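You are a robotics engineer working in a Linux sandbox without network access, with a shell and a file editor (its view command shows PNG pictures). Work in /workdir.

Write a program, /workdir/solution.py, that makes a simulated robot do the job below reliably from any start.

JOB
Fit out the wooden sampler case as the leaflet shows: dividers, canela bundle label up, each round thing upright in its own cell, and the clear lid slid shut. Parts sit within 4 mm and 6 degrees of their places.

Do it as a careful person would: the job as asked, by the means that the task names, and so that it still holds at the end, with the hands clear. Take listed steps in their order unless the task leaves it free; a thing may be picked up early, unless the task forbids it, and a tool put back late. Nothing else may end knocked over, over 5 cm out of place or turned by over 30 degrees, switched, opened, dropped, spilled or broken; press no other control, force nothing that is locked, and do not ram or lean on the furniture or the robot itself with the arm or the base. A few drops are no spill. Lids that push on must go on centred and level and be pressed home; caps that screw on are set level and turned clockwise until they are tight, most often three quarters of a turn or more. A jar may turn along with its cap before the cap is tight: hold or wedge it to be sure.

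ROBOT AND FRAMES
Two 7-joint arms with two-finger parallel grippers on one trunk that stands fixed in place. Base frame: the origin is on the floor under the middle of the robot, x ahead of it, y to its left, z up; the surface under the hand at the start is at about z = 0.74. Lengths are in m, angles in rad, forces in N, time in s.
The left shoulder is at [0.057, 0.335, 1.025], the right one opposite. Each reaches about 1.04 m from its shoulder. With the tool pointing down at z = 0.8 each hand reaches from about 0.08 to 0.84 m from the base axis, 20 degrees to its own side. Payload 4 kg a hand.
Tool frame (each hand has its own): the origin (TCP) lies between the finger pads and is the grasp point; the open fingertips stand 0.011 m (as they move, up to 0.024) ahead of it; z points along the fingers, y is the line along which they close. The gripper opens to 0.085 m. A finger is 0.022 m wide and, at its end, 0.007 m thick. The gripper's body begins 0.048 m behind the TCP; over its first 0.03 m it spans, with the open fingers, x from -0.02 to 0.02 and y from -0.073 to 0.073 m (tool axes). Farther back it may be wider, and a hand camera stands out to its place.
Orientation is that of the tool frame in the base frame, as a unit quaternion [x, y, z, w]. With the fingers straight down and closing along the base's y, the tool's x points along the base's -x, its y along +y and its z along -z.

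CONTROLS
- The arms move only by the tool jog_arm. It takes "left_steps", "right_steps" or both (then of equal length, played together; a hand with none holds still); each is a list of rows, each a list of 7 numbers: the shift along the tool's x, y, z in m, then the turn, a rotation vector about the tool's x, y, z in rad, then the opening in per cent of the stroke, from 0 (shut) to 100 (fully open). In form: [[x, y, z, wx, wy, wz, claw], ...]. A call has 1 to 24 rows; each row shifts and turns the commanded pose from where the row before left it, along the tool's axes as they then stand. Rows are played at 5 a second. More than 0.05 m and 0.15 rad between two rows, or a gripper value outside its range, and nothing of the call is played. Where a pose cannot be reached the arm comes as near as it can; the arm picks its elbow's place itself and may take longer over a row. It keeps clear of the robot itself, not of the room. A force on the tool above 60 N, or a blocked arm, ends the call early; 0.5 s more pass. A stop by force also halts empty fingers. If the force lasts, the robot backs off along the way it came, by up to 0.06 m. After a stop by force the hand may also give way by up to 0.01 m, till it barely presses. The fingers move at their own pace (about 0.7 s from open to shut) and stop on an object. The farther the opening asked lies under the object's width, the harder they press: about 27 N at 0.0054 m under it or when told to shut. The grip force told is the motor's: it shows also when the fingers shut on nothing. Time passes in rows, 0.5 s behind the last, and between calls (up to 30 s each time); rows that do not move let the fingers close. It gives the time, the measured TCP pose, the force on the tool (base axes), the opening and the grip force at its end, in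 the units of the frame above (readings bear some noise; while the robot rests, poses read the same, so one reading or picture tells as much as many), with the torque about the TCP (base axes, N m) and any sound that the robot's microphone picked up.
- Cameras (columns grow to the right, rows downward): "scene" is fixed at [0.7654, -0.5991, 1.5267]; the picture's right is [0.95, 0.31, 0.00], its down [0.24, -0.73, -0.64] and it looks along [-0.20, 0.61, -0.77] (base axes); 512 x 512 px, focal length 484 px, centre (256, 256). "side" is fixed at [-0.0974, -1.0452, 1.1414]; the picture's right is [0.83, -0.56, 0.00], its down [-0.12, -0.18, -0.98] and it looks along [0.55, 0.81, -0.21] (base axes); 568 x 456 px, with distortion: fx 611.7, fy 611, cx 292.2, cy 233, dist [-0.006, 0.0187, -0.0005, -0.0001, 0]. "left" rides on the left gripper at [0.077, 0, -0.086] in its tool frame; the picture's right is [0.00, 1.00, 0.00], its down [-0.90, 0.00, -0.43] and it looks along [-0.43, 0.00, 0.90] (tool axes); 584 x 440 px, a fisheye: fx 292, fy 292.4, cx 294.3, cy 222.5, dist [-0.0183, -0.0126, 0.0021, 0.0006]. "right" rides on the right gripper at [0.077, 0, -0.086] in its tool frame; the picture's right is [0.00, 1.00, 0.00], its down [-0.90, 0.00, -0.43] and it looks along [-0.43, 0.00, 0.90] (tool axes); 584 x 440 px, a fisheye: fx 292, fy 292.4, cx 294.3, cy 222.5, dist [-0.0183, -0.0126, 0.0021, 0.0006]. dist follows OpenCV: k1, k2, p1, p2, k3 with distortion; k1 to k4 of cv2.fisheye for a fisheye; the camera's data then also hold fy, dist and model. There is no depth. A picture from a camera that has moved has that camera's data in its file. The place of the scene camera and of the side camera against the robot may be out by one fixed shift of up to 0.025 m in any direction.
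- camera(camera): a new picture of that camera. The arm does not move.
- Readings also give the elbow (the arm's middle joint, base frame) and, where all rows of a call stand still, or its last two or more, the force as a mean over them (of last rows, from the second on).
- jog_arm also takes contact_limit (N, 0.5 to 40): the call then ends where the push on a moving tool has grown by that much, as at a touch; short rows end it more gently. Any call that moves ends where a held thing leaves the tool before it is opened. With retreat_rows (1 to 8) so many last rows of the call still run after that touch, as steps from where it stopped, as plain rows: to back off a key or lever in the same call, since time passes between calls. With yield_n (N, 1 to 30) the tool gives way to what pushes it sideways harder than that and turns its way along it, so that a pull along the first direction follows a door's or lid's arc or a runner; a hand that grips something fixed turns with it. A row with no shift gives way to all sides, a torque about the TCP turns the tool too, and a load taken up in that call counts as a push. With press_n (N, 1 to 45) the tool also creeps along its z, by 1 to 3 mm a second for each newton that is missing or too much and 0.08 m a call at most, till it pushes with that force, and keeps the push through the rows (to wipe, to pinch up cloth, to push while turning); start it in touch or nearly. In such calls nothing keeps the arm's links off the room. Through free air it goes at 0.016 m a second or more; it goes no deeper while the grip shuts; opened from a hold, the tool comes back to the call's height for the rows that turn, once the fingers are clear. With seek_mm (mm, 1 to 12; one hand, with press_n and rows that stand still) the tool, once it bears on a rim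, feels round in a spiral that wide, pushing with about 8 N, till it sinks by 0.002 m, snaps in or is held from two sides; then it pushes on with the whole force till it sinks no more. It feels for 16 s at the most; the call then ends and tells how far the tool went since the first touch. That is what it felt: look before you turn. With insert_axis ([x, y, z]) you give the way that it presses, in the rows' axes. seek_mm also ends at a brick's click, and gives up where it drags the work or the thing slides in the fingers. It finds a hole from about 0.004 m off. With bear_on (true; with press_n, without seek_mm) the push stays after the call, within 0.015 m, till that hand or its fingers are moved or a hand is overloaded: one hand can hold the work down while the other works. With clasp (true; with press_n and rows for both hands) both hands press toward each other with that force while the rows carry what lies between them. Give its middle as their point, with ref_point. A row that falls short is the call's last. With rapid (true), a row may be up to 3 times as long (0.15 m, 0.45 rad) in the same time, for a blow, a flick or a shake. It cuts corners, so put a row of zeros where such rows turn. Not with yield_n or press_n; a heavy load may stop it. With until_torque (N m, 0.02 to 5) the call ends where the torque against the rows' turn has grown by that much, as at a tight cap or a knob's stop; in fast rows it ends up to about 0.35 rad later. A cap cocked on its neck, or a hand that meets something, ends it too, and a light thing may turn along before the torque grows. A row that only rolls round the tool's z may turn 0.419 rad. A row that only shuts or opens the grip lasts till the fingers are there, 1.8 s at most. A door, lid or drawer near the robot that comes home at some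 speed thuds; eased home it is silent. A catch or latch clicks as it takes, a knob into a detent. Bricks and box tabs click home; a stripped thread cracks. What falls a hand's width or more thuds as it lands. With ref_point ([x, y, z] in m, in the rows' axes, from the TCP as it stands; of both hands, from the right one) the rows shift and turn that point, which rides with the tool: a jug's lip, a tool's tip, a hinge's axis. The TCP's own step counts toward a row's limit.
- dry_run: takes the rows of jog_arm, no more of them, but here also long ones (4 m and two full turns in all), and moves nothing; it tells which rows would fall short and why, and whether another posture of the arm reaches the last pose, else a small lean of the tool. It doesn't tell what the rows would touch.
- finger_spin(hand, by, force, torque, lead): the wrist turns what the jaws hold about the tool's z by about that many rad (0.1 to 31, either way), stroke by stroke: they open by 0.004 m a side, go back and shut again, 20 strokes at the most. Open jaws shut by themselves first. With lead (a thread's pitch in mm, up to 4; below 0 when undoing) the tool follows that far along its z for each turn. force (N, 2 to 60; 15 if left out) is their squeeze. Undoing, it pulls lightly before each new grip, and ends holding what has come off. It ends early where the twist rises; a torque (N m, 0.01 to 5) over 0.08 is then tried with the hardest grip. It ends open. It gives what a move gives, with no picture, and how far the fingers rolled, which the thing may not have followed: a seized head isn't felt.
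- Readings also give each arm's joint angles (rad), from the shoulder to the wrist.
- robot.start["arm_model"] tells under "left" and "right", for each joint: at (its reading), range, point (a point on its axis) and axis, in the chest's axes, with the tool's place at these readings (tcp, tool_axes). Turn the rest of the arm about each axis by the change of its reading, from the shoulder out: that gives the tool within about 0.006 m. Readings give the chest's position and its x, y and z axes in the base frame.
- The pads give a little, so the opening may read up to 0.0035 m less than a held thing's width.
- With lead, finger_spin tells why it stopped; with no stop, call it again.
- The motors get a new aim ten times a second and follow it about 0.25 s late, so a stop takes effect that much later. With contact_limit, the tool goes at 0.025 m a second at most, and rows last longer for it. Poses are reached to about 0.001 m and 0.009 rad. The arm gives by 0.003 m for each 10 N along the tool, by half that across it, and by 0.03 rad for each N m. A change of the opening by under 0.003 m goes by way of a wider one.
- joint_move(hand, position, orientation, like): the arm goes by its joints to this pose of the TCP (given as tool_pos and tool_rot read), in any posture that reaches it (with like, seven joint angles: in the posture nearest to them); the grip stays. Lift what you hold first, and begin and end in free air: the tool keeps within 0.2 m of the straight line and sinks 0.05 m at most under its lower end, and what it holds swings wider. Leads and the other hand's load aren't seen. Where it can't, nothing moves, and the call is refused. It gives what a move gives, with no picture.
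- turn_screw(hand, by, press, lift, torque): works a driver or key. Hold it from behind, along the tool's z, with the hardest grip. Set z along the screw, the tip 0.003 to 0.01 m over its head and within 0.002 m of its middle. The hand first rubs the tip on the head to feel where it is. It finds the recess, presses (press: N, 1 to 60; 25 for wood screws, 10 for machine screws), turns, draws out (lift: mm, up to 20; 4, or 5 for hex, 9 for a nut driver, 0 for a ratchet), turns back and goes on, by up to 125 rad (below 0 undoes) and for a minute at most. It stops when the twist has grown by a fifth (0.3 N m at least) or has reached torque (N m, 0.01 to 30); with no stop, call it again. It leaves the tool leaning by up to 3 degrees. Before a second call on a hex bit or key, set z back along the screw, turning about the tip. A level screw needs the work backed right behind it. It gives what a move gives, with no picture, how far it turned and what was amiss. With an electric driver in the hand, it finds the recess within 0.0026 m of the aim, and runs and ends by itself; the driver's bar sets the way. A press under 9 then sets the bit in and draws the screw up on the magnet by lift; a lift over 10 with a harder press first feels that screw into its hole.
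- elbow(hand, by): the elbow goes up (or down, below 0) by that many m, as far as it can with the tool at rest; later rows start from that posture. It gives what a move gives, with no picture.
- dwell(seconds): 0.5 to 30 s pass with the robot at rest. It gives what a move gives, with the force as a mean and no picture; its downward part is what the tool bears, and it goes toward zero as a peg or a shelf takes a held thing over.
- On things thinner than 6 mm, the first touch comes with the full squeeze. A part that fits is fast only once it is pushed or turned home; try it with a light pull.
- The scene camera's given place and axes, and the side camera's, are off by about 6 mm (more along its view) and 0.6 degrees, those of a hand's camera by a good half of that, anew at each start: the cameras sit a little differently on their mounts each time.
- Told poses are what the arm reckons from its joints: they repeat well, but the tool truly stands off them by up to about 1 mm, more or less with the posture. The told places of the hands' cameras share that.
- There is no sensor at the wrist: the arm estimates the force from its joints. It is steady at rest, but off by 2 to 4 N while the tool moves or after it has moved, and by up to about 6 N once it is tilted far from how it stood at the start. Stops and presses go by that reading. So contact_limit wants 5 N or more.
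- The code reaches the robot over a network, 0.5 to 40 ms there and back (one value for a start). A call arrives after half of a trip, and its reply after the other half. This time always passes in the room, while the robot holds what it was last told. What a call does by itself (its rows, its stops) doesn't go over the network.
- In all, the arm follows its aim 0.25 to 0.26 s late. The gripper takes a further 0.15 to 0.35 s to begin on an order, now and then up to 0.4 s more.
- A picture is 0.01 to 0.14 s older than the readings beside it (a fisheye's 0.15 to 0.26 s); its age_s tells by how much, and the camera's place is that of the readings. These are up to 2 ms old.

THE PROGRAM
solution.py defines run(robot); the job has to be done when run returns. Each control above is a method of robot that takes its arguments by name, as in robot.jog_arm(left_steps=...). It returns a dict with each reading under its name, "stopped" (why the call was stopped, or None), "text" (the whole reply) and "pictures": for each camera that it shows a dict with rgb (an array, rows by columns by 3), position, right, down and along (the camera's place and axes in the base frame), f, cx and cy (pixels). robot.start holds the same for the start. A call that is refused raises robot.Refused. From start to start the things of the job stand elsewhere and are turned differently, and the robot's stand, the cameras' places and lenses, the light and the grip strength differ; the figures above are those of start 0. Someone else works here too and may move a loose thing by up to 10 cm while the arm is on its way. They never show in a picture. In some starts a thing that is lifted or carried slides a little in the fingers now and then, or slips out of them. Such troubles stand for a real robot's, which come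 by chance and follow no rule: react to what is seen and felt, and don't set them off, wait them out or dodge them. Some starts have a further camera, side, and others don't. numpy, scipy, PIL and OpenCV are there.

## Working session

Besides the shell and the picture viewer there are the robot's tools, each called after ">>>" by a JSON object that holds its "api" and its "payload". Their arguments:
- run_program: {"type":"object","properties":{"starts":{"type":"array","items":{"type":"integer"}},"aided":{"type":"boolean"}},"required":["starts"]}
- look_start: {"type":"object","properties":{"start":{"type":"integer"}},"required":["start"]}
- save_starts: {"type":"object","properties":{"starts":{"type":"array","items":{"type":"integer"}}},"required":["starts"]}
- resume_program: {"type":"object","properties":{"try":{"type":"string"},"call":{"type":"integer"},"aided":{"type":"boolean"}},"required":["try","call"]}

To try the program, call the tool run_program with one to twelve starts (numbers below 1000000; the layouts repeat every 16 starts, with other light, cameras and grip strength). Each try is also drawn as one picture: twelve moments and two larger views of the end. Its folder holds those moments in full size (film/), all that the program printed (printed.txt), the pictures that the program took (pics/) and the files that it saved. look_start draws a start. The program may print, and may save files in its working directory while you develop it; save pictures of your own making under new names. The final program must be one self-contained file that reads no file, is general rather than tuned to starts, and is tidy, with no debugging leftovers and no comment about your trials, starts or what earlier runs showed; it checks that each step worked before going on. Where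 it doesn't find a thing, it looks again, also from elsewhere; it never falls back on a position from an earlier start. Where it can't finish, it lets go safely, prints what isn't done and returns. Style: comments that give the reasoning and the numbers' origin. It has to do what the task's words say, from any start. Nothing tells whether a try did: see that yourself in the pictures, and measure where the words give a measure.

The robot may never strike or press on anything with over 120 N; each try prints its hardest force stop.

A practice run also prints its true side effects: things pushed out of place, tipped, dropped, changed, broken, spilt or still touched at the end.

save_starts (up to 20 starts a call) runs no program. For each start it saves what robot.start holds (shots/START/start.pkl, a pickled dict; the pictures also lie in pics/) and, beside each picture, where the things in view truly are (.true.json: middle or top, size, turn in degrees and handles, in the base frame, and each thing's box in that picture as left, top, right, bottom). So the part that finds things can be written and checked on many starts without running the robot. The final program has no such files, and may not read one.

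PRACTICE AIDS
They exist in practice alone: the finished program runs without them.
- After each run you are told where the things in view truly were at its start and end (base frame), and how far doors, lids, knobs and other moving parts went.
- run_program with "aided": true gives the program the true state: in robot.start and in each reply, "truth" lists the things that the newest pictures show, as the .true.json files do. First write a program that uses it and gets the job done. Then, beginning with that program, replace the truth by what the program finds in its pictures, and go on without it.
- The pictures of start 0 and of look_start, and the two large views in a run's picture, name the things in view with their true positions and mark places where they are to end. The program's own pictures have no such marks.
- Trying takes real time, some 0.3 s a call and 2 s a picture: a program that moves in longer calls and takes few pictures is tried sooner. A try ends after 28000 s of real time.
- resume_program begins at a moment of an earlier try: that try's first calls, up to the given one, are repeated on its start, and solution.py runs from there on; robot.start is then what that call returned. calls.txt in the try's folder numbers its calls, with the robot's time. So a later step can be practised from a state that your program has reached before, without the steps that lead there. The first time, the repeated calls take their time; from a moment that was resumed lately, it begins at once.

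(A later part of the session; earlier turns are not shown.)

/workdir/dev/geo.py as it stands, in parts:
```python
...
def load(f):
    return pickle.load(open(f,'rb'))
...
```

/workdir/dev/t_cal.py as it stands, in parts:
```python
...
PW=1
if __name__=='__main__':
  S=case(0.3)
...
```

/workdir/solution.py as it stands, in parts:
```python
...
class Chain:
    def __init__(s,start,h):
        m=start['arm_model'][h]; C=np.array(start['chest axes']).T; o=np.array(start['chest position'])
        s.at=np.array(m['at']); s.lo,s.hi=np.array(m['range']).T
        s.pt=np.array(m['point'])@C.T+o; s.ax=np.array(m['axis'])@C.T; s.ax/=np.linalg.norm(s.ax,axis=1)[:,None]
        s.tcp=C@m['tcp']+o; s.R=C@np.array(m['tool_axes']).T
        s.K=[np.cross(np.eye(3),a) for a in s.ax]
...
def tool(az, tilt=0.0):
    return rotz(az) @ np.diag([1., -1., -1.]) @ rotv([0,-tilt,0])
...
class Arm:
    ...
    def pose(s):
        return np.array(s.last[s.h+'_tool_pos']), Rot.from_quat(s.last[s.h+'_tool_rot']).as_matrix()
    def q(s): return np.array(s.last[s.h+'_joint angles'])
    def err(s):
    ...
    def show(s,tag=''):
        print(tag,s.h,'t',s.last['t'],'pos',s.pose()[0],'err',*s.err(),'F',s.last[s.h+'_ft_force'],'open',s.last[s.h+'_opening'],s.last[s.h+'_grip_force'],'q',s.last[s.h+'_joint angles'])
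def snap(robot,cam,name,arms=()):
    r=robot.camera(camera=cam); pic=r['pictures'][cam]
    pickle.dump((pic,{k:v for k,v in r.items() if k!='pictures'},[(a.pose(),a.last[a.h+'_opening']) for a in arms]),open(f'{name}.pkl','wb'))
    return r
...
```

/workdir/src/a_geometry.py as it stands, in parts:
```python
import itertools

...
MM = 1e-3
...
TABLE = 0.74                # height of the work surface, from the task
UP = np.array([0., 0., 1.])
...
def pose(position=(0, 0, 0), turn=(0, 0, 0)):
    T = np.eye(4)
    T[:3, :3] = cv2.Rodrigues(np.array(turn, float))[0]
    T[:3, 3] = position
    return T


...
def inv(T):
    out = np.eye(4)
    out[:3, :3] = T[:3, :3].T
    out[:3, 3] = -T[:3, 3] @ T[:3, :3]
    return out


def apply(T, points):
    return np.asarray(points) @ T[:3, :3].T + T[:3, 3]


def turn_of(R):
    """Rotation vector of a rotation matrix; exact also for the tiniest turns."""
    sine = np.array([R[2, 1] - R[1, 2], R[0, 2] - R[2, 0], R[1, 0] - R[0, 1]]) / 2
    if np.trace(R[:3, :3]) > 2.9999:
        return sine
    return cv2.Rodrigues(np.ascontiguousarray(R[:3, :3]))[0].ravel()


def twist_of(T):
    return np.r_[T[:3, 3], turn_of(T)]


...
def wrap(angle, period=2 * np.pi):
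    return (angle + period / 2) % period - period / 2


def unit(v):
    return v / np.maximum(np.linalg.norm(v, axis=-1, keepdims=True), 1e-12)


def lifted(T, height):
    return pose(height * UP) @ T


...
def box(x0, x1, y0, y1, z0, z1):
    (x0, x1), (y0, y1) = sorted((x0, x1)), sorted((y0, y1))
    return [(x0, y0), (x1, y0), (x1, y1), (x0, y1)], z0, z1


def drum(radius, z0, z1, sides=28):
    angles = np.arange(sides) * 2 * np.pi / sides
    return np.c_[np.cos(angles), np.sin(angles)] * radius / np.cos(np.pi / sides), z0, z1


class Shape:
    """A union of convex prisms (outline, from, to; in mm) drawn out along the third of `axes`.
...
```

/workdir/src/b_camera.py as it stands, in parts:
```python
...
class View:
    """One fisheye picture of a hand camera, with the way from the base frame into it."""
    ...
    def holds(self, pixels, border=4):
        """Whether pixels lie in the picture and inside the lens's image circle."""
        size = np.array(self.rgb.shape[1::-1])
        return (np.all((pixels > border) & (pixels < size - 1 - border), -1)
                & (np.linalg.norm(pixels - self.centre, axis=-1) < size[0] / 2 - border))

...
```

View /tmp/m.png

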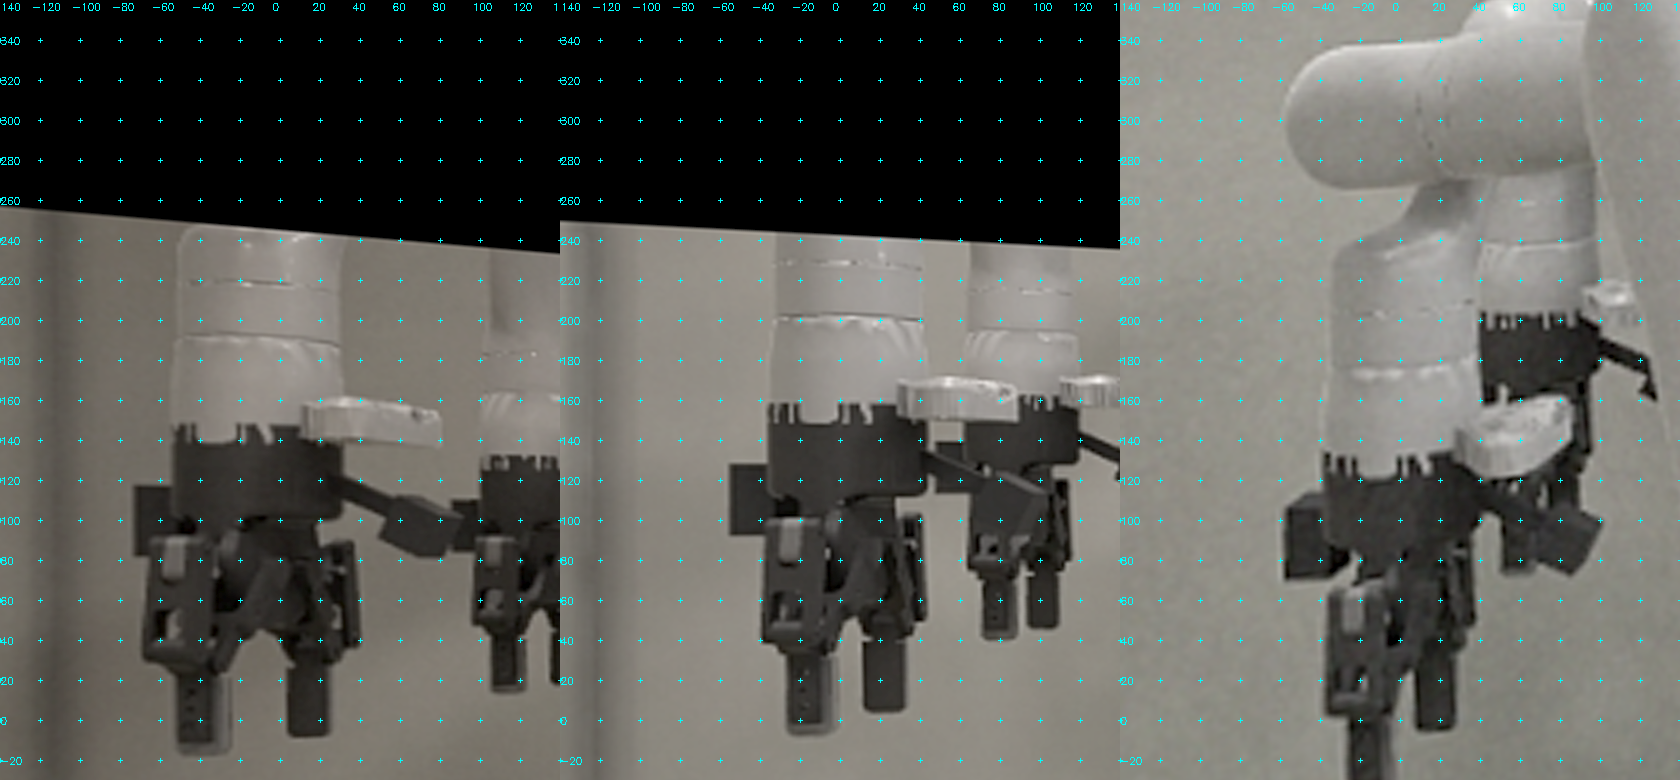

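```bash
cd /workdir; sed -i 's/^import itertools$/import functools\nimport itertools/' src/a_geometry.py; cat > src/c_arm.py <<'EOF'


# ---------------------------------------------------------------- the hand

STROKE = 85 * MM


def fingertip(opening):
    """How far the tips stand ahead of the TCP: they swing on 57.5 mm links, 11 mm open to 24 mm shut."""
    return np.sqrt((57.5 * MM) ** 2 - (37 * MM - (STROKE - opening) / 2) ** 2) - 33 * MM


@functools.lru_cache(None)
def finger_shape(opening_mm):
    """Pads, finger backs and linkage: sizes from the task and from side views of the gripper."""
    inner, tip = opening_mm / 2, fingertip(opening_mm * MM) / MM
    prisms = [box(-31, 31, -40, 40, -100, -66), box(-20, 20, -inner - 8, inner + 8, -70, tip - 60)]
    for s in (-1, 1):
        prisms += [box(-11, 11, s * inner, s * (inner + 7.5), tip - 38, tip),
                   box(-7.5, 7.5, s * inner, s * (inner + 13.5), tip - 38, tip - 6.5),
                   box(-20, 20, s * (inner - 8), s * (inner + 16), tip - 62, tip - 38),
                   box(-15, 15, s * inner, s * max(inner + 32, 50), -95, tip - 44)]
    return Shape(prisms, step=5)


def fingers(opening):
    return finger_shape(int(round(np.clip(opening, 0, STROKE) / MM)))


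# What lies behind the fingers: wrist, wrist joint, plug box, camera and camera bracket.
WRIST = Shape([drum(45, -265, -95, 12), drum(62, -350, -265, 12), box(-64, 0, -25, 25, -125, -82),
               box(0, 103, -24, 24, -135, -76), box(0, 92, -46, 46, -165, -135)], step=25)
# The open pads as the camera sees them; two boxes stand in for their rounded tips.
OPEN_PADS = Shape([box(-half, half, s * 42.75, s * 49.6, -26, tip)
                   for s in (-1, 1) for half, tip in ((11, 7.5), (8, 10.8))], step=1.2)
BLACK = ((0.1, 0.1, -1.9), (0.6, 0.6, 0.7))


def hand_pose(position, azimuth, tilt=0.0):
    """Fingers down, the camera on the side `azimuth`; a tilt above 0 leans the tips toward that side."""
    return pose(position, azimuth * UP) @ np.diag([1., -1., -1., 1.]) @ pose(turn=(0, tilt, 0))


def azimuth_of(T):
    return np.arctan2(T[0, 1], -T[1, 1])


class Setback(Exception):
    """A step did not go as planned; the caller looks again and tries anew."""


class Chain:
    """The arm's joints, from the model that the robot gives."""

    def __init__(self, start, side):
        model, chest = start['arm_model'][side], pose(start['chest position'])
        chest[:3, :3] = np.transpose(start['chest axes'])
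        self.zero = np.array(model['at'])
        self.low, self.high = np.transpose(model['range'])
        self.points = apply(chest, model['point'])
        self.axes = unit(np.array(model['axis']) @ chest[:3, :3].T)
        self.tool = pose(model['tcp'])
        self.tool[:3, :3] = np.transpose(model['tool_axes'])
        self.tool = chest @ self.tool

    def forward(self, joints):
        T, points, axes = np.eye(4), [], []
        for point, axis, angle in zip(self.points, self.axes, joints - self.zero):
            points.append(apply(T, point))
            axes.append(T[:3, :3] @ axis)
            step = pose(turn=axis * angle)
            step[:3, 3] = point - step[:3, :3] @ point
            T = T @ step
        return T @ self.tool, np.array(points), np.array(axes)

    def solve(self, goal, joints, free=np.ones(7)):
        """The least change of the joints that reaches the goal, as the robot does it; else None."""
        joints = np.array(joints, float)
        for _ in range(25):
            T, points, axes = self.forward(joints)
            error = np.r_[goal[:3, 3] - T[:3, 3], turn_of(goal @ inv(T))]
            if np.abs(error).max() < 3e-4:
                return joints
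            J = np.c_[np.cross(axes, T[:3, 3] - points), axes].T * free
            change = J.T @ np.linalg.solve(J @ J.T + 1e-4 * np.eye(6), error)
            joints += change * min(1, 0.4 / np.abs(change).max())
        return None

    def allows(self, joints, margin=0.08):
        # Near a straight elbow (joint 4) the arm turns clumsy, so that one keeps a wider margin.
        return (joints is not None and joints[3] > 0.3
                and np.all(joints > self.low + margin) and np.all(joints < self.high - margin))

    def upright(self, goal):
        """The posture for a goal with the elbow straight above the line from shoulder to hand."""
        reach = goal[:2, 3] - 0.3 * goal[:2, 2] - self.points[0, :2]
        heading = np.arctan2(reach[1], reach[0])
        guess = [heading, 0.6, 0, 1.3, 0, 1.25, wrap(azimuth_of(goal) - heading)]
        return self.solve(goal, guess, free=np.array([1, 1, 0, 1, 1, 1, 1]))


def glide(start, goal, pace=1.0, long_way=False):
    """Poses for rows from start to goal that set off and arrive gently."""
    spin = wrap(azimuth_of(goal) - azimuth_of(start))
    if long_way:
        spin -= 2 * np.pi * np.sign(spin)
    lean = turn_of(pose(turn=-spin * UP) @ goal @ inv(start))
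    shift = goal[:3, 3] - start[:3, 3]
    # A row may take 0.05 m and 0.15 rad; the first and last two go at a third and two thirds.
    length = max(np.linalg.norm(shift) / 0.045, np.hypot(spin, np.linalg.norm(lean)) / 0.135) / pace
    count = int(np.ceil(length + min(2, 3 * length))) or 1
    speed = np.minimum(np.minimum(np.arange(1, count + 1), np.arange(count, 0, -1)), 3)
    poses = []
    for u in np.cumsum(speed) / speed.sum():
        T = pose(turn=u * spin * UP) @ pose(turn=u * lean) @ start
        T[:3, 3] = start[:3, 3] + u * shift
        poses.append(T)
    return poses


class Arm:
    """One arm with its hand, its camera and what it holds."""

    def __init__(self, robot, side, room):
        self.robot, self.side, self.room = robot, side, room
        self.chain = Chain(robot.start, side)
        self.shoulder = self.chain.points[0, :2]
        self.mount = np.zeros(6)        # how the camera sits off its told place
        self.load = None
        self.grasp = np.eye(4)          # the load in the tool frame
        self.read(robot.start)
        self.aim = self.tool            # the commanded pose, which rows go on from
        self.claw = STROKE

    def read(self, reply):
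        def reading(name):
            return np.array(reply[f'{self.side}_{name}'], float)

        quaternion = unit(reading('tool_rot'))
        angle = 2 * np.arccos(np.clip(quaternion[3], -1, 1))
        self.tool = pose(reading('tool_pos'), unit(quaternion[:3]) * angle)
        self.joints, self.force = reading('joint angles'), reading('ft_force')
        self.opening = float(reading('opening'))
        if self.load:
            self.load.pose = self.tool @ self.grasp

    def play(self, poses, claw=None, rest=0, **options):
        """Send poses as rows, then `rest` still rows. Returns why the arm stopped early, or None."""
        self.claw = self.claw if claw is None else float(np.clip(claw, 0, STROKE))
        poses = list(poses)
        poses += [poses[-1] if poses else self.aim] * rest
        for first in range(0, len(poses), 24):
            rows = []
            for T in poses[first:first + 24]:
                rows.append([*np.round(twist_of(inv(self.aim) @ T), 7).tolist(), 100 * self.claw / STROKE])
                self.aim = T
            reply = self.robot.jog_arm(**{f'{self.side}_steps': rows}, **options)
            self.read(reply)
            if reply['stopped']:
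                self.aim = self.tool
                return reply['stopped']
        return None

    def run(self, poses, claw=None, rest=0, **options):
        stop = self.play(poses, claw, rest, **options)
        if stop:
            raise Setback(f'the {self.side} arm stopped: {stop}')

    def move(self, goal, claw=None, rest=0, pace=1.0):
        self.run(glide(self.aim, goal, pace), claw, rest)

    def grip(self, claw):
        self.run([], claw, rest=1)

    def look(self):
        """A picture, placed by the arm's own reading, which all moves refer to as well."""
        picture = self.robot.camera(camera=self.side)['pictures'][self.side]
        view = View(picture, self.tool, self.mount)
        view.hand = fingers(self.opening + 1 * MM), self.tool
        return view

    def reaches(self, *goals):
        return all(self.chain.allows(self.chain.upright(T), margin=0.25) for T in goals)

    def points(self, T, opening):
        """Points on the hand and its load when the tool stands at T."""
        parts = [fingers(opening).skin, WRIST.skin]
        if self.load:
            parts.append(apply(self.grasp, self.load.shape.skin))
        return apply(T, np.concatenate(parts))

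    def links(self, joints):
        """Points along forearm and wrist, for keeping the arms apart."""
        T, points, _ = self.chain.forward(joints)
        return np.r_[np.linspace(points[3], points[5], 6), np.linspace(points[5], T[:3, 3], 6),
                     [apply(T, (0.06, 0, -0.11))]]

    def passable(self, poses, opening):
        """Whether the joints can follow the poses and nothing stands in the way."""
        other = self.room.arms[self.room.arms.index(self) - 1]
        others, joints = other.links(other.joints), self.joints
        # A start that is close to something must still be free to move away from it.
        margin = min(8 * MM, self.room.clearance(self.points(self.aim, opening), self.load) - 1.5 * MM)
        for T in poses:
            joints = self.chain.solve(T, joints)
            if not self.chain.allows(joints, margin=0.02):
                return False
            if np.linalg.norm(self.links(joints)[:, None] - others, axis=2).min() < 0.16:
                return False
            if self.room.clearance(self.points(T, opening), self.load) < margin:
                return False
        return True

    def above(self, T, height):
        """T, raised until all of hand and load are at least so high over the table."""
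        lowest = self.points(T, 0)[:, 2].min()
        return lifted(T, max(0, TABLE + height - lowest))

    def travel(self, goal, claw=None, rest=0, height=0.07):
        """Go over the top of things to a goal in free air. The case, the tallest, is 56 mm high."""
        opening = max(self.opening, self.claw if claw is None else claw)
        for attempt in range(2):
            start, end = self.above(self.aim, height), self.above(goal, height)
            hubs = [end[:3, 3], start[:3, 3], (0.48, 0.5 * self.shoulder[1], max(start[2, 3], end[2, 3]))]
            routes = [[start, end]]
            # Else turn the hand in one place, where there is room for the camera to swing.
            for hub, (a, b) in itertools.product(hubs, [(start.copy(), end.copy())]):
                a, b = a.copy(), b.copy()
                a[:3, 3] = b[:3, 3] = hub
                routes.append([start, a, b, end])
            for route, long_way in itertools.product(routes, (False, True)):
                poses = []
                for a, b in zip([self.aim] + route, route + [goal]):
                    if not np.allclose(a, b, atol=1e-4):
                        turns = abs(wrap(azimuth_of(a) - azimuth_of(b))) > 0.05
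                        poses += glide(a, b, long_way=long_way and turns)
                if self.passable(poses, opening):
                    return self.run(poses, claw, max(rest, not poses))
            if attempt or not self.straighten():
                raise Setback(f'no free way for the {self.side} arm')

    def straighten(self):
        """Put the elbow back on top: rows let it drift, and the joints' ranges then run out."""
        self.move(self.above(self.aim, 0.09))
        joints = self.chain.upright(self.aim)
        if not self.chain.allows(joints) or np.abs(joints - self.joints).max() < 0.15:
            return False
        turn = turn_of(self.aim)
        angle = np.linalg.norm(turn)
        reply = self.robot.joint_move(
            hand=self.side, position=self.aim[:3, 3].tolist(), like=joints.tolist(),
            orientation=[*(unit(turn) * np.sin(angle / 2)).tolist(), float(np.cos(angle / 2))])
        self.read(reply)
        return True
EOF
cat > dev/build.py <<'EOF'
"""build.py [main.py]: concatenates src/*.py (+ a dev main and the recorder) into solution.py"""
import sys,glob
final=len(sys.argv)<2
s=''.join(open(f).read() for f in sorted(glob.glob('/workdir/src/*.py')))
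if not final:
    for f in sys.argv[1:]: s+='\n\n'+open(f).read()
    s+='\n\n'+open('/workdir/dev/rec.py').read()
open('/workdir/solution.py','w').write(s)
EOF
cat > dev/rec.py <<'EOF'
import pickle, traceback
np.set_printoptions(precision=3, suppress=True, linewidth=170)
class Rec:
    def __init__(s, robot):
        s.r=robot; s.start=robot.start; s.Refused=robot.Refused; s.log=[('start',None,robot.start)]; s.t=0
    def __getattr__(s,name):
        def call(**kw):
            out=getattr(s.r,name)(**kw); s.log.append((name,kw,out)); s.t=out.get('t',s.t); return out
        return call
_run=run
def run(robot):
    global REC
    REC=Rec(robot)
    try: _run(REC)
    except Exception: traceback.print_exc(); print(traceback.format_exc())
    finally:
        for _,_,out in REC.log:
            for p in out.get('pictures',{}).values(): p['rgb']=cv2.imencode('.png',np.asarray(p['rgb']))[1]
        pickle.dump(REC.log,open('log.pkl','wb'))
        print('calls',len(REC.log),'t',REC.t)
EOF
cat > dev/m_survey.py <<'EOF'
class Room:
    def clearance(s,P,skip=None): return 1
def run(robot):
    room=Room(); R=Arm(robot,'right',room); L=Arm(robot,'left',room); room.arms=[R,L]
    R.travel(hand_pose((0.56,-0.2,1.05),np.pi/2),rest=2); R.look()
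    L.travel(hand_pose((0.56,0.28,1.05),-np.pi/2),rest=2); L.look()
    L.travel(hand_pose((0.55,0.28,1.05),0),rest=2); L.look()
    L.travel(hand_pose((0.33,0.36,1.0),-0.5)); print(L.joints,L.chain.upright(L.aim)); L.straighten(); print(L.joints)
    R.travel(hand_pose((0.58,-0.05,1.05),0),rest=2); R.look()
    R.travel(hand_pose((0.33,-0.38,1.0),0.5)); print(R.joints,R.chain.upright(R.aim)); R.straighten(); print(R.joints)
EOF
cat > dev/fake.py <<'EOF'
"""A kinematics-only stand-in for the robot, for catching errors offline."""
import sys,pickle,numpy as np
from scipy.spatial.transform import Rotation as Rot
def lib(*extra):
    import glob
    g={'__name__':'sol'}; 
    for f in sorted(glob.glob('/workdir/src/*.py'))+list(extra): exec(compile(open(f).read(),f,'exec'),g)
    return g
class Fake:
    class Refused(Exception): pass
    def __init__(s,start,g):
        s.start=start; s.g=g; s.st={k:v for k,v in start.items() if k not in('pictures',)}; s.ch={h:g['Chain'](start,h) for h in('left','right')}; s.t=0
    def T(s,h): return s.g['pose'](s.st[h+'_tool_pos'],Rot.from_quat(s.st[h+'_tool_rot']).as_rotvec())
    def put(s,h,T,q):
        s.st[h+'_tool_pos']=T[:3,3]; s.st[h+'_tool_rot']=Rot.from_matrix(T[:3,:3]).as_quat(); s.st[h+'_joint angles']=q
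    def jog_arm(s,**kw):
        for h in('left','right'):
            for r in kw.get(h+'_steps',[]):
                assert np.linalg.norm(r[:3])<=0.05 and np.linalg.norm(r[3:6])<=0.15,r
                T=s.T(h)@s.g['nudge'](r[:6]); q=s.ch[h].solve(T,s.st[h+'_joint angles']); assert q is not None; s.put(h,T,q); s.t+=.2; s.st[h+'_opening']=r[6]*.00085
        s.t+=.5; s.st['t']=s.t; return dict(s.st)
    def joint_move(s,hand,position,orientation,like):
        s.put(hand,s.g['pose'](position,Rot.from_quat(orientation).as_rotvec()),like); return dict(s.st)
    def camera(s,camera): return {'pictures':s.start['pictures']}
if __name__=='__main__':
    np.set_printoptions(precision=3,suppress=True,linewidth=170)
    g=lib(sys.argv[1])
    for n in map(int,sys.argv[2:]):
        r=Fake(pickle.load(open(f'/workdir/shots/{n}/start.pkl','rb')),g); g['run'](r); print(n,'t',r.t)
EOF
python3 dev/fake.py dev/m_survey.py 0 1 2 3 4 5 6 7 8 9 10 11 12 13 14 15 2>&1 | tail -40
```

```text
[-0.356 -0.021 -0.234  2.04  -0.006  1.123  0.624] [-0.116 -0.028  0.     2.046 -0.     1.123  0.616]
[-0.116 -0.028  0.     2.046 -0.     1.123  0.616]
[ 0.543 -0.051  0.707  2.057  0.037  1.123  0.648] [-0.187 -0.021  0.     2.039  0.     1.123  0.687]
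[-0.187 -0.021  0.     2.039  0.     1.123  0.687]
8 t 21.199999999999967
[ 0.442 -0.049  0.537  2.061  0.028  1.124  0.583] [-0.115 -0.029  0.     2.047  0.     1.124  0.615]
[-0.115 -0.029  0.     2.047  0.     1.124  0.615]
[ 0.58  -0.054  0.742  2.059  0.041  1.123  0.643] [-0.188 -0.021  0.     2.04  -0.     1.123  0.688]
[-0.188 -0.021  0.     2.04  -0.     1.123  0.688]
9 t 26.299999999999955
[ 0.133 -0.035  0.241  2.052  0.009  1.124  0.604] [-0.116 -0.028  0.     2.046  0.     1.124  0.616]
[-0.116 -0.028  0.     2.046  0.     1.124  0.616]
[ 0.219 -0.035  0.397  2.05   0.015  1.123  0.671] [-0.188 -0.021  0.     2.039  0.     1.123  0.688]
[-0.188 -0.021  0.     2.039  0.     1.123  0.688]
10 t 26.299999999999955
[ 0.16  -0.037  0.267  2.054  0.01   1.123  0.603] [-0.117 -0.029  0.     2.047 -0.     1.123  0.617]
[-0.117 -0.029  0.     2.047 -0.     1.123  0.617]
[ 0.397 -0.043  0.567  2.055  0.025  1.123  0.659] [-0.187 -0.021  0.     2.04  -0.     1.123  0.687]
[-0.187 -0.021  0.     2.04  -0.     1.123  0.687]
11 t 21.199999999999967
[-0.137 -0.027 -0.021  2.046 -0.001  1.123  0.616] [-0.116 -0.028  0.     2.046  0.     1.124  0.616]
[-0.137 -0.027 -0.021  2.046 -0.001  1.123  0.616]
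[ 0.098 -0.03   0.279  2.047  0.009  1.124  0.678] [-0.188 -0.021  0.     2.039 -0.     1.124  0.688]
[-0.188 -0.021  0.     2.039 -0.     1.124  0.688]
12 t 21.199999999999967
[-0.544 -0.019 -0.415  2.034 -0.008  1.124  0.632] [-0.117 -0.029  0.     2.046  0.     1.124  0.617]
[-0.117 -0.029  0.     2.046  0.     1.124  0.617]
[ 0.161 -0.033  0.339  2.049  0.012  1.124  0.673] [-0.187 -0.022  0.     2.039 -0.     1.124  0.687]
[-0.187 -0.022  0.     2.039 -0.     1.124  0.687]
13 t 21.199999999999967
[ 0.417 -0.048  0.514  2.059  0.026  1.124  0.585] [-0.116 -0.028  0.     2.046  0.     1.124  0.616]
[-0.116 -0.028  0.     2.046  0.     1.124  0.616]
[-0.146 -0.022  0.042  2.04   0.001  1.124  0.687] [-0.188 -0.021  0.     2.039 -0.     1.124  0.688]
[-0.146 -0.022  0.042  2.04   0.001  1.124  0.687]
14 t 26.299999999999955
[ 0.191 -0.038  0.297  2.055  0.012  1.123  0.601] [-0.116 -0.029  0.     2.047 -0.     1.124  0.616]
[-0.116 -0.029  0.     2.047 -0.     1.124  0.616]
[ 0.763 -0.072  0.909  2.062  0.062  1.124  0.619] [-0.188 -0.021  0.     2.039  0.     1.124  0.688]
[-0.188 -0.021  0.     2.039  0.     1.124  0.688]
15 t 26.299999999999955
```

```bash
cd /workdir; cat > dev/m_survey.py <<'EOF'
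class Room:
    def clearance(s,P,skip=None): return 1
def run(robot):
    room=Room(); R=Arm(robot,'right',room); L=Arm(robot,'left',room); room.arms=[R,L]
    R.travel(hand_pose((0.56,-0.2,1.05),np.pi/2)); R.straighten(); R.run([],rest=2); R.look()
    L.travel(hand_pose((0.56,0.28,1.05),-np.pi/2)); L.straighten(); L.run([],rest=2); L.look()
    L.travel(hand_pose((0.55,0.28,1.05),0),rest=2); L.look()
    L.travel(hand_pose((0.41,0.38,1.05),0))
    R.travel(hand_pose((0.58,-0.05,1.05),0),rest=2); R.look()
EOF
python3 dev/build.py dev/m_survey.py
```

```text
(no output)
```

>>> {"api": "run_program", "payload": {"starts": [32,33,34,35,36,37,38,39], "aided": true}}

```text
start 32: the program ran to its end; ended at 21 s after 14 calls; force stops 0; side effects: none; picture: runs/007_start32/film.png
truly, at the start (base frame, m): wooden sampler case middle [0.62, 0.006, 0.768], turned 24.0 degrees; plain long divider middle [0.706, 0.334, 0.76], turned -83.0 degrees; slotted long divider middle [0.67, 0.33, 0.76], turned -83.0 degrees; short divider middle [0.634, 0.326, 0.76], turned -83.0 degrees; short divider middle [0.598, 0.321, 0.76], turned -83.0 degrees; copal resin tin middle [0.511, 0.448, 0.756], turned 83.0 degrees; mirra resin tin middle [0.421, 0.231, 0.756], turned -121.0 degrees; rosa resin tin middle [0.437, 0.092, 0.756], turned -15.0 degrees; champa cone tub middle [0.539, 0.172, 0.758], turned -95.0 degrees; clay cone burner middle [0.484, 0.339, 0.755], turned 93.0 degrees; pino cone tub middle [0.776, 0.376, 0.758], turned 115.0 degrees; canela bar bundle middle [0.761, -0.205, 0.757], turned -86.0 degrees; clear sliding lid middle [0.531, -0.276, 0.749], turned 123.0 degrees; divider holder middle [0.652, 0.328, 0.748], turned -83.0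 degrees
truly, at the end (base frame, m): wooden sampler case middle [0.62, 0.006, 0.768], turned 24.0 degrees; plain long divider middle [0.706, 0.334, 0.76], turned -83.0 degrees; slotted long divider middle [0.67, 0.33, 0.76], turned -83.0 degrees; short divider middle [0.634, 0.326, 0.76], turned -83.0 degrees; short divider middle [0.598, 0.321, 0.76], turned -83.0 degrees; copal resin tin middle [0.511, 0.448, 0.756], turned 83.0 degrees; mirra resin tin middle [0.421, 0.231, 0.756], turned -121.0 degrees; rosa resin tin middle [0.437, 0.092, 0.756], turned -15.0 degrees; champa cone tub middle [0.539, 0.172, 0.758], turned -95.0 degrees; clay cone burner middle [0.484, 0.339, 0.755], turned 93.0 degrees; pino cone tub middle [0.776, 0.376, 0.758], turned 115.0 degrees; canela bar bundle middle [0.761, -0.205, 0.757], turned -86.0 degrees; clear sliding lid middle [0.531, -0.276, 0.749], turned 123.0 degrees; leaflet middle [0.868, 0.087, 0.873], turned -88.0 degrees; divider holder middle [0.652, 0.328, 0.748], turned -83.0 degrees
calls 15 t 20.8

start 33: the program ran to its end; ended at 26 s after 15 calls; force stops 0; side effects: none; picture: runs/007_start33/film.png
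truly, at the start (base frame, m): wooden sampler case middle [0.519, 0.108, 0.768], turned -64.0 degrees; plain long divider middle [0.666, 0.402, 0.76], turned -87.0 degrees; slotted long divider middle [0.63, 0.4, 0.76], turned -87.0 degrees; short divider middle [0.594, 0.399, 0.76], turned -87.0 degrees; short divider middle [0.558, 0.397, 0.76], turned -87.0 degrees; copal resin tin middle [0.579, 0.293, 0.756], turned -24.0 degrees; mirra resin tin middle [0.523, 0.536, 0.756], turned -109.0 degrees; rosa resin tin middle [0.448, 0.518, 0.756], turned 62.0 degrees; champa cone tub middle [0.712, 0.18, 0.758], turned 152.0 degrees; clay cone burner middle [0.469, 0.353, 0.755], turned -76.0 degrees; pino cone tub middle [0.451, 0.452, 0.758], turned 173.0 degrees; canela bar bundle middle [0.68, -0.171, 0.757], turned -68.0 degrees; clear sliding lid middle [0.492, -0.161, 0.749], turned -92.0 degrees; divider holder middle [0.612, 0.399, 0.748], turned -87.0 degrees
truly, at the end (base frame, m): wooden sampler case middle [0.519, 0.108, 0.768], turned -64.0 degrees; plain long divider middle [0.666, 0.402, 0.76], turned -87.0 degrees; slotted long divider middle [0.63, 0.4, 0.76], turned -87.0 degrees; short divider middle [0.594, 0.399, 0.76], turned -87.0 degrees; short divider middle [0.558, 0.397, 0.76], turned -87.0 degrees; copal resin tin middle [0.579, 0.293, 0.756], turned -24.0 degrees; mirra resin tin middle [0.523, 0.536, 0.756], turned -109.0 degrees; rosa resin tin middle [0.448, 0.518, 0.756], turned 62.0 degrees; champa cone tub middle [0.712, 0.18, 0.758], turned 152.0 degrees; clay cone burner middle [0.469, 0.353, 0.755], turned -76.0 degrees; pino cone tub middle [0.451, 0.452, 0.758], turned 173.0 degrees; canela bar bundle middle [0.68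, -0.171, 0.757], turned -68.0 degrees; clear sliding lid middle [0.492, -0.161, 0.749], turned -92.0 degrees; divider holder middle [0.612, 0.399, 0.748], turned -87.0 degrees; leaflet middle [0.872, 0.113, 0.873], turned -90.0 degrees
calls 16 t 26.3

start 34: the program ran to its end; ended at 25 s after 14 calls; force stops 0; side effects: none; picture: runs/007_start34/film.png
truly, at the start (base frame, m): wooden sampler case middle [0.678, 0.021, 0.768], turned -92.0 degrees; plain long divider middle [0.661, 0.25, 0.76], turned -69.0 degrees; slotted long divider middle [0.627, 0.237, 0.76], turned -69.0 degrees; short divider middle [0.594, 0.224, 0.76], turned -69.0 degrees; short divider middle [0.56, 0.211, 0.76], turned -69.0 degrees; copal resin tin middle [0.576, 0.417, 0.756], turned -32.0 degrees; mirra resin tin middle [0.469, 0.344, 0.756], turned 23.0 degrees; rosa resin tin middle [0.461, 0.031, 0.756], turned 15.0 degrees; champa cone tub middle [0.484, 0.141, 0.758], turned -29.0 degrees; clay cone burner middle [0.484, 0.253, 0.755], turned 1.0 degrees; pino cone tub middle [0.546, 0.063, 0.758], turned 75.0 degrees; canela bar bundle middle [0.762, -0.295, 0.757], turned 118.0 degrees; clear sliding lid middle [0.492, -0.206, 0.749], turned -179.0 degrees; divider holder middle [0.61, 0.23, 0.748], turned -69.0 degrees
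truly, at the end (base frame, m): wooden sampler case middle [0.678, 0.021, 0.768], turned -92.0 degrees; plain long divider middle [0.661, 0.25, 0.76], turned -69.0 degrees; slotted long divider middle [0.627, 0.237, 0.76], turned -69.0 degrees; short divider middle [0.594, 0.224, 0.76], turned -69.0 degrees; short divider middle [0.56, 0.211, 0.76], turned -69.0 degrees; copal resin tin middle [0.576, 0.417, 0.756], turned -32.0 degrees; mirra resin tin middle [0.469, 0.344, 0.756], turned 23.0 degrees; rosa resin tin middle [0.461, 0.031, 0.756], turned 15.0 degrees; champa cone tub middle [0.484, 0.141, 0.758], turned -29.0 degrees; clay cone burner middle [0.484, 0.253, 0.755], turned 1.0 degrees; pino cone tub middle [0.546, 0.063, 0.758], turned 75.0 degrees; canela bar bundle middle [0.762, -0.295, 0.757], turned 118.0 degrees; clear sliding lid middle [0.492, -0.206, 0.749], turned -179.0 degrees; leaflet middle [0.884, 0.013, 0.873], turned -90.0 degrees; divider holder middle [0.61, 0.23, 0.748], turned -69.0 degrees
calls 15 t 24.6

start 35: the program ran to its end; ended at 27 s after 16 calls; force stops 0; side effects: none; picture: runs/007_start35/film.png
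truly, at the start (base frame, m): wooden sampler case middle [0.559, 0.012, 0.768], turned -94.0 degrees; plain long divider middle [0.581, 0.31, 0.76], turned -79.0 degrees; slotted long divider middle [0.546, 0.304, 0.76], turned -79.0 degrees; short divider middle [0.511, 0.297, 0.76], turned -79.0 degrees; short divider middle [0.475, 0.291, 0.76], turned -79.0 degrees; copal resin tin middle [0.357, 0.209, 0.756], turned 117.0 degrees; mirra resin tin middle [0.421, 0.119, 0.756], turned 14.0 degrees; rosa resin tin middle [0.367, 0.455, 0.756], turned 43.0 degrees; champa cone tub middle [0.472, 0.196, 0.758], turned 32.0 degrees; clay cone burner middle [0.374, 0.373, 0.755], turned 104.0 degrees; pino cone tub middle [0.396, -0.106, 0.758], turned 157.0 degrees; canela bar bundle middle [0.631, -0.227, 0.757], turned 177.0 degrees; clear sliding lid middle [0.443, -0.259, 0.749], turned -78.0 degrees; divider holder middle [0.528, 0.3, 0.748], turned -79.0 degrees
truly, at the end (base frame, m): wooden sampler case middle [0.559, 0.012, 0.768], turned -94.0 degrees; plain long divider middle [0.581, 0.31, 0.76], turned -79.0 degrees; slotted long divider middle [0.546, 0.304, 0.76], turned -79.0 degrees; short divider middle [0.511, 0.297, 0.76], turned -79.0 degrees; short divider middle [0.475, 0.291, 0.76], turned -79.0 degrees; copal resin tin middle [0.357, 0.209, 0.756], turned 117.0 degrees; mirra resin tin middle [0.421, 0.119, 0.756], turned 14.0 degrees; rosa resin tin middle [0.367, 0.455, 0.756], turned 43.0 degrees; champa cone tub middle [0.472, 0.196, 0.758], turned 32.0 degrees; clay cone burner middle [0.374, 0.373, 0.755], turned 104.0 degrees; pino cone tub middle [0.396, -0.106, 0.758], turned 157.0 degrees; canela bar bundle middle [0.631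, -0.227, 0.757], turned 177.0 degrees; clear sliding lid middle [0.443, -0.259, 0.749], turned -78.0 degrees; leaflet middle [0.768, 0.009, 0.873], turned -90.0 degrees; divider holder middle [0.528, 0.3, 0.748], turned -79.0 degrees
calls 17 t 27.0

start 36: the program ran to its end; ended at 26 s after 15 calls; force stops 0; side effects: none; picture: runs/007_start36/film.png
truly, at the start (base frame, m): wooden sampler case middle [0.444, 0.056, 0.768], turned 179.0 degrees; plain long divider middle [0.66, 0.353, 0.76], turned -75.0 degrees; slotted long divider middle [0.625, 0.344, 0.76], turned -75.0 degrees; short divider middle [0.591, 0.334, 0.76], turned -75.0 degrees; short divider middle [0.556, 0.325, 0.76], turned -75.0 degrees; copal resin tin middle [0.428, 0.254, 0.756], turned 50.0 degrees; mirra resin tin middle [0.527, 0.188, 0.756], turned 89.0 degrees; rosa resin tin middle [0.64, 0.148, 0.756], turned -106.0 degrees; champa cone tub middle [0.664, 0.072, 0.758], turned -123.0 degrees; clay cone burner middle [0.495, 0.446, 0.755], turned 1.0 degrees; pino cone tub middle [0.391, 0.426, 0.758], turned -161.0 degrees; canela bar bundle middle [0.62, -0.131, 0.757], turned -12.0 degrees; clear sliding lid middle [0.442, -0.185, 0.749], turned 81.0 degrees; divider holder middle [0.608, 0.339, 0.748], turned -75.0 degrees; leaflet middle [0.817, 0.128, 0.873], turned -92.0 degrees
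truly, at the end (base frame, m): wooden sampler case middle [0.444, 0.056, 0.768], turned 179.0 degrees; plain long divider middle [0.66, 0.353, 0.76], turned -75.0 degrees; slotted long divider middle [0.625, 0.344, 0.76], turned -75.0 degrees; short divider middle [0.591, 0.334, 0.76], turned -75.0 degrees; short divider middle [0.556, 0.325, 0.76], turned -75.0 degrees; copal resin tin middle [0.428, 0.254, 0.756], turned 50.0 degrees; mirra resin tin middle [0.527, 0.188, 0.756], turned 89.0 degrees; rosa resin tin middle [0.64, 0.148, 0.756], turned -106.0 degrees; champa cone tub middle [0.664, 0.072, 0.758], turned -123.0 degrees; clay cone burner middle [0.495, 0.446, 0.755], turned 1.0 degrees; pino cone tub middle [0.391, 0.426, 0.758], turned -161.0 degrees; canela bar bundle middle [0.62, -0.131, 0.757], turned -12.0 degrees; clear sliding lid middle [0.442, -0.185, 0.749], turned 81.0 degrees; divider holder middle [0.608, 0.339, 0.748], turned -75.0 degrees; leaflet middle [0.817, 0.128, 0.873], turned -92.0 degrees
calls 16 t 26.1

start 37: the program ran to its end; ended at 25 s after 14 calls; force stops 0; side effects: none; picture: runs/007_start37/film.png
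truly, at the start (base frame, m): wooden sampler case middle [0.56, -0.024, 0.768], turned -95.0 degrees; plain long divider middle [0.598, 0.299, 0.76], turned -84.0 degrees; slotted long divider middle [0.562, 0.295, 0.76], turned -84.0 degrees; short divider middle [0.526, 0.291, 0.76], turned -84.0 degrees; short divider middle [0.491, 0.288, 0.76], turned -84.0 degrees; copal resin tin middle [0.393, 0.234, 0.756], turned 37.0 degrees; mirra resin tin middle [0.507, 0.141, 0.756], turned -139.0 degrees; rosa resin tin middle [0.423, -0.022, 0.756], turned 84.0 degrees; champa cone tub middle [0.347, 0.018, 0.758], turned 3.0 degrees; clay cone burner middle [0.599, 0.442, 0.755], turned 121.0 degrees; pino cone tub middle [0.382, 0.108, 0.758], turned 160.0 degrees; canela bar bundle middle [0.704, -0.279, 0.757], turned 105.0 degrees; clear sliding lid middle [0.402, -0.303, 0.749], turned 41.0 degrees; divider holder middle [0.544, 0.293, 0.748], turned -84.0 degrees; leaflet middle [0.784, 0.013, 0.873], turned -90.0 degrees
truly, at the end (base frame, m): wooden sampler case middle [0.56, -0.024, 0.768], turned -95.0 degrees; plain long divider middle [0.598, 0.299, 0.76], turned -84.0 degrees; slotted long divider middle [0.562, 0.295, 0.76], turned -84.0 degrees; short divider middle [0.526, 0.291, 0.76], turned -84.0 degrees; short divider middle [0.491, 0.288, 0.76], turned -84.0 degrees; copal resin tin middle [0.393, 0.234, 0.756], turned 37.0 degrees; mirra resin tin middle [0.507, 0.141, 0.756], turned -139.0 degrees; rosa resin tin middle [0.423, -0.022, 0.756], turned 84.0 degrees; champa cone tub middle [0.347, 0.018, 0.758], turned 3.0 degrees; clay cone burner middle [0.599, 0.442, 0.755], turned 121.0 degrees; pino cone tub middle [0.382, 0.108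, 0.758], turned 160.0 degrees; canela bar bundle middle [0.704, -0.279, 0.757], turned 105.0 degrees; clear sliding lid middle [0.402, -0.303, 0.749], turned 41.0 degrees; leaflet middle [0.784, 0.013, 0.873], turned -90.0 degrees; divider holder middle [0.544, 0.293, 0.748], turned -84.0 degrees
calls 15 t 24.6

start 38: the program ran to its end; ended at 28 s after 16 calls; force stops 0; side effects: none; picture: runs/007_start38/film.png
truly, at the start (base frame, m): wooden sampler case middle [0.72, -0.024, 0.768], turned -94.0 degrees; plain long divider middle [0.722, 0.254, 0.76], turned -92.0 degrees; slotted long divider middle [0.686, 0.255, 0.76], turned -92.0 degrees; short divider middle [0.65, 0.256, 0.76], turned -92.0 degrees; short divider middle [0.614, 0.257, 0.76], turned -92.0 degrees; copal resin tin middle [0.549, -0.036, 0.756], turned 174.0 degrees; mirra resin tin middle [0.5, 0.264, 0.756], turned 63.0 degrees; rosa resin tin middle [0.513, 0.196, 0.756], turned 1.0 degrees; champa cone tub middle [0.867, 0.286, 0.758], turned -158.0 degrees; clay cone burner middle [0.617, 0.149, 0.755], turned 77.0 degrees; pino cone tub middle [0.546, 0.037, 0.758], turned -123.0 degrees; canela bar bundle middle [0.758, -0.332, 0.757], turned -33.0 degrees; clear sliding lid middle [0.557, -0.26, 0.749], turned -169.0 degrees; divider holder middle [0.668, 0.255, 0.748], turned -92.0 degrees
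truly, at the end (base frame, m): wooden sampler case middle [0.72, -0.024, 0.768], turned -94.0 degrees; plain long divider middle [0.722, 0.254, 0.76], turned -92.0 degrees; slotted long divider middle [0.686, 0.255, 0.76], turned -92.0 degrees; short divider middle [0.65, 0.256, 0.76], turned -92.0 degrees; short divider middle [0.614, 0.257, 0.76], turned -92.0 degrees; copal resin tin middle [0.549, -0.036, 0.756], turned 174.0 degrees; mirra resin tin middle [0.5, 0.264, 0.756], turned 63.0 degrees; rosa resin tin middle [0.513, 0.196, 0.756], turned 1.0 degrees; champa cone tub middle [0.867, 0.286, 0.758], turned -158.0 degrees; clay cone burner middle [0.617, 0.149, 0.755], turned 77.0 degrees; pino cone tub middle [0.546, 0.037, 0.758], turned -123.0 degrees; canela bar bundle middle [0.758, -0.332, 0.757], turned -33.0 degrees; clear sliding lid middle [0.557, -0.26, 0.749], turned -169.0 degrees; divider holder middle [0.668, 0.255, 0.748], turned -92.0 degrees; leaflet middle [0.934, 0.013, 0.873], turned -90.0 degrees
calls 17 t 27.5

start 39: the program ran to its end; ended at 21 s after 14 calls; force stops 0; side effects: none; picture: runs/007_start39/film.png
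truly, at the start (base frame, m): wooden sampler case middle [0.545, 0.013, 0.768], turned -90.0 degrees; plain long divider middle [0.552, 0.307, 0.76], turned -84.0 degrees; slotted long divider middle [0.516, 0.303, 0.76], turned -84.0 degrees; short divider middle [0.48, 0.299, 0.76], turned -84.0 degrees; short divider middle [0.445, 0.295, 0.76], turned -84.0 degrees; copal resin tin middle [0.362, -0.132, 0.756], turned -39.0 degrees; mirra resin tin middle [0.602, 0.194, 0.756], turned 81.0 degrees; rosa resin tin middle [0.4, 0.059, 0.756], turned 62.0 degrees; champa cone tub middle [0.527, 0.162, 0.758], turned 95.0 degrees; clay cone burner middle [0.395, 0.128, 0.755], turned -72.0 degrees; pino cone tub middle [0.327, 0.186, 0.758], turned 129.0 degrees; canela bar bundle middle [0.512, -0.146, 0.757], turned -86.0 degrees; clear sliding lid middle [0.517, -0.338, 0.749], turned 178.0 degrees; divider holder middle [0.498, 0.301, 0.748], turned -84.0 degrees; leaflet middle [0.784, 0.013, 0.873], turned -90.0 degrees
truly, at the end (base frame, m): wooden sampler case middle [0.545, 0.013, 0.768], turned -90.0 degrees; plain long divider middle [0.552, 0.307, 0.76], turned -84.0 degrees; slotted long divider middle [0.516, 0.303, 0.76], turned -84.0 degrees; short divider middle [0.48, 0.299, 0.76], turned -84.0 degrees; short divider middle [0.445, 0.295, 0.76], turned -84.0 degrees; copal resin tin middle [0.362, -0.132, 0.756], turned -39.0 degrees; mirra resin tin middle [0.602, 0.194, 0.756], turned 81.0 degrees; rosa resin tin middle [0.4, 0.059, 0.756], turned 62.0 degrees; champa cone tub middle [0.527, 0.162, 0.758], turned 95.0 degrees; clay cone burner middle [0.395, 0.128, 0.755], turned -72.0 degrees; pino cone tub middle [0.327, 0.186, 0.758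], turned 129.0 degrees; canela bar bundle middle [0.512, -0.146, 0.757], turned -86.0 degrees; clear sliding lid middle [0.517, -0.338, 0.749], turned 178.0 degrees; leaflet middle [0.784, 0.013, 0.873], turned -90.0 degrees; divider holder middle [0.498, 0.301, 0.748], turned -84.0 degrees
calls 15 t 20.5
```

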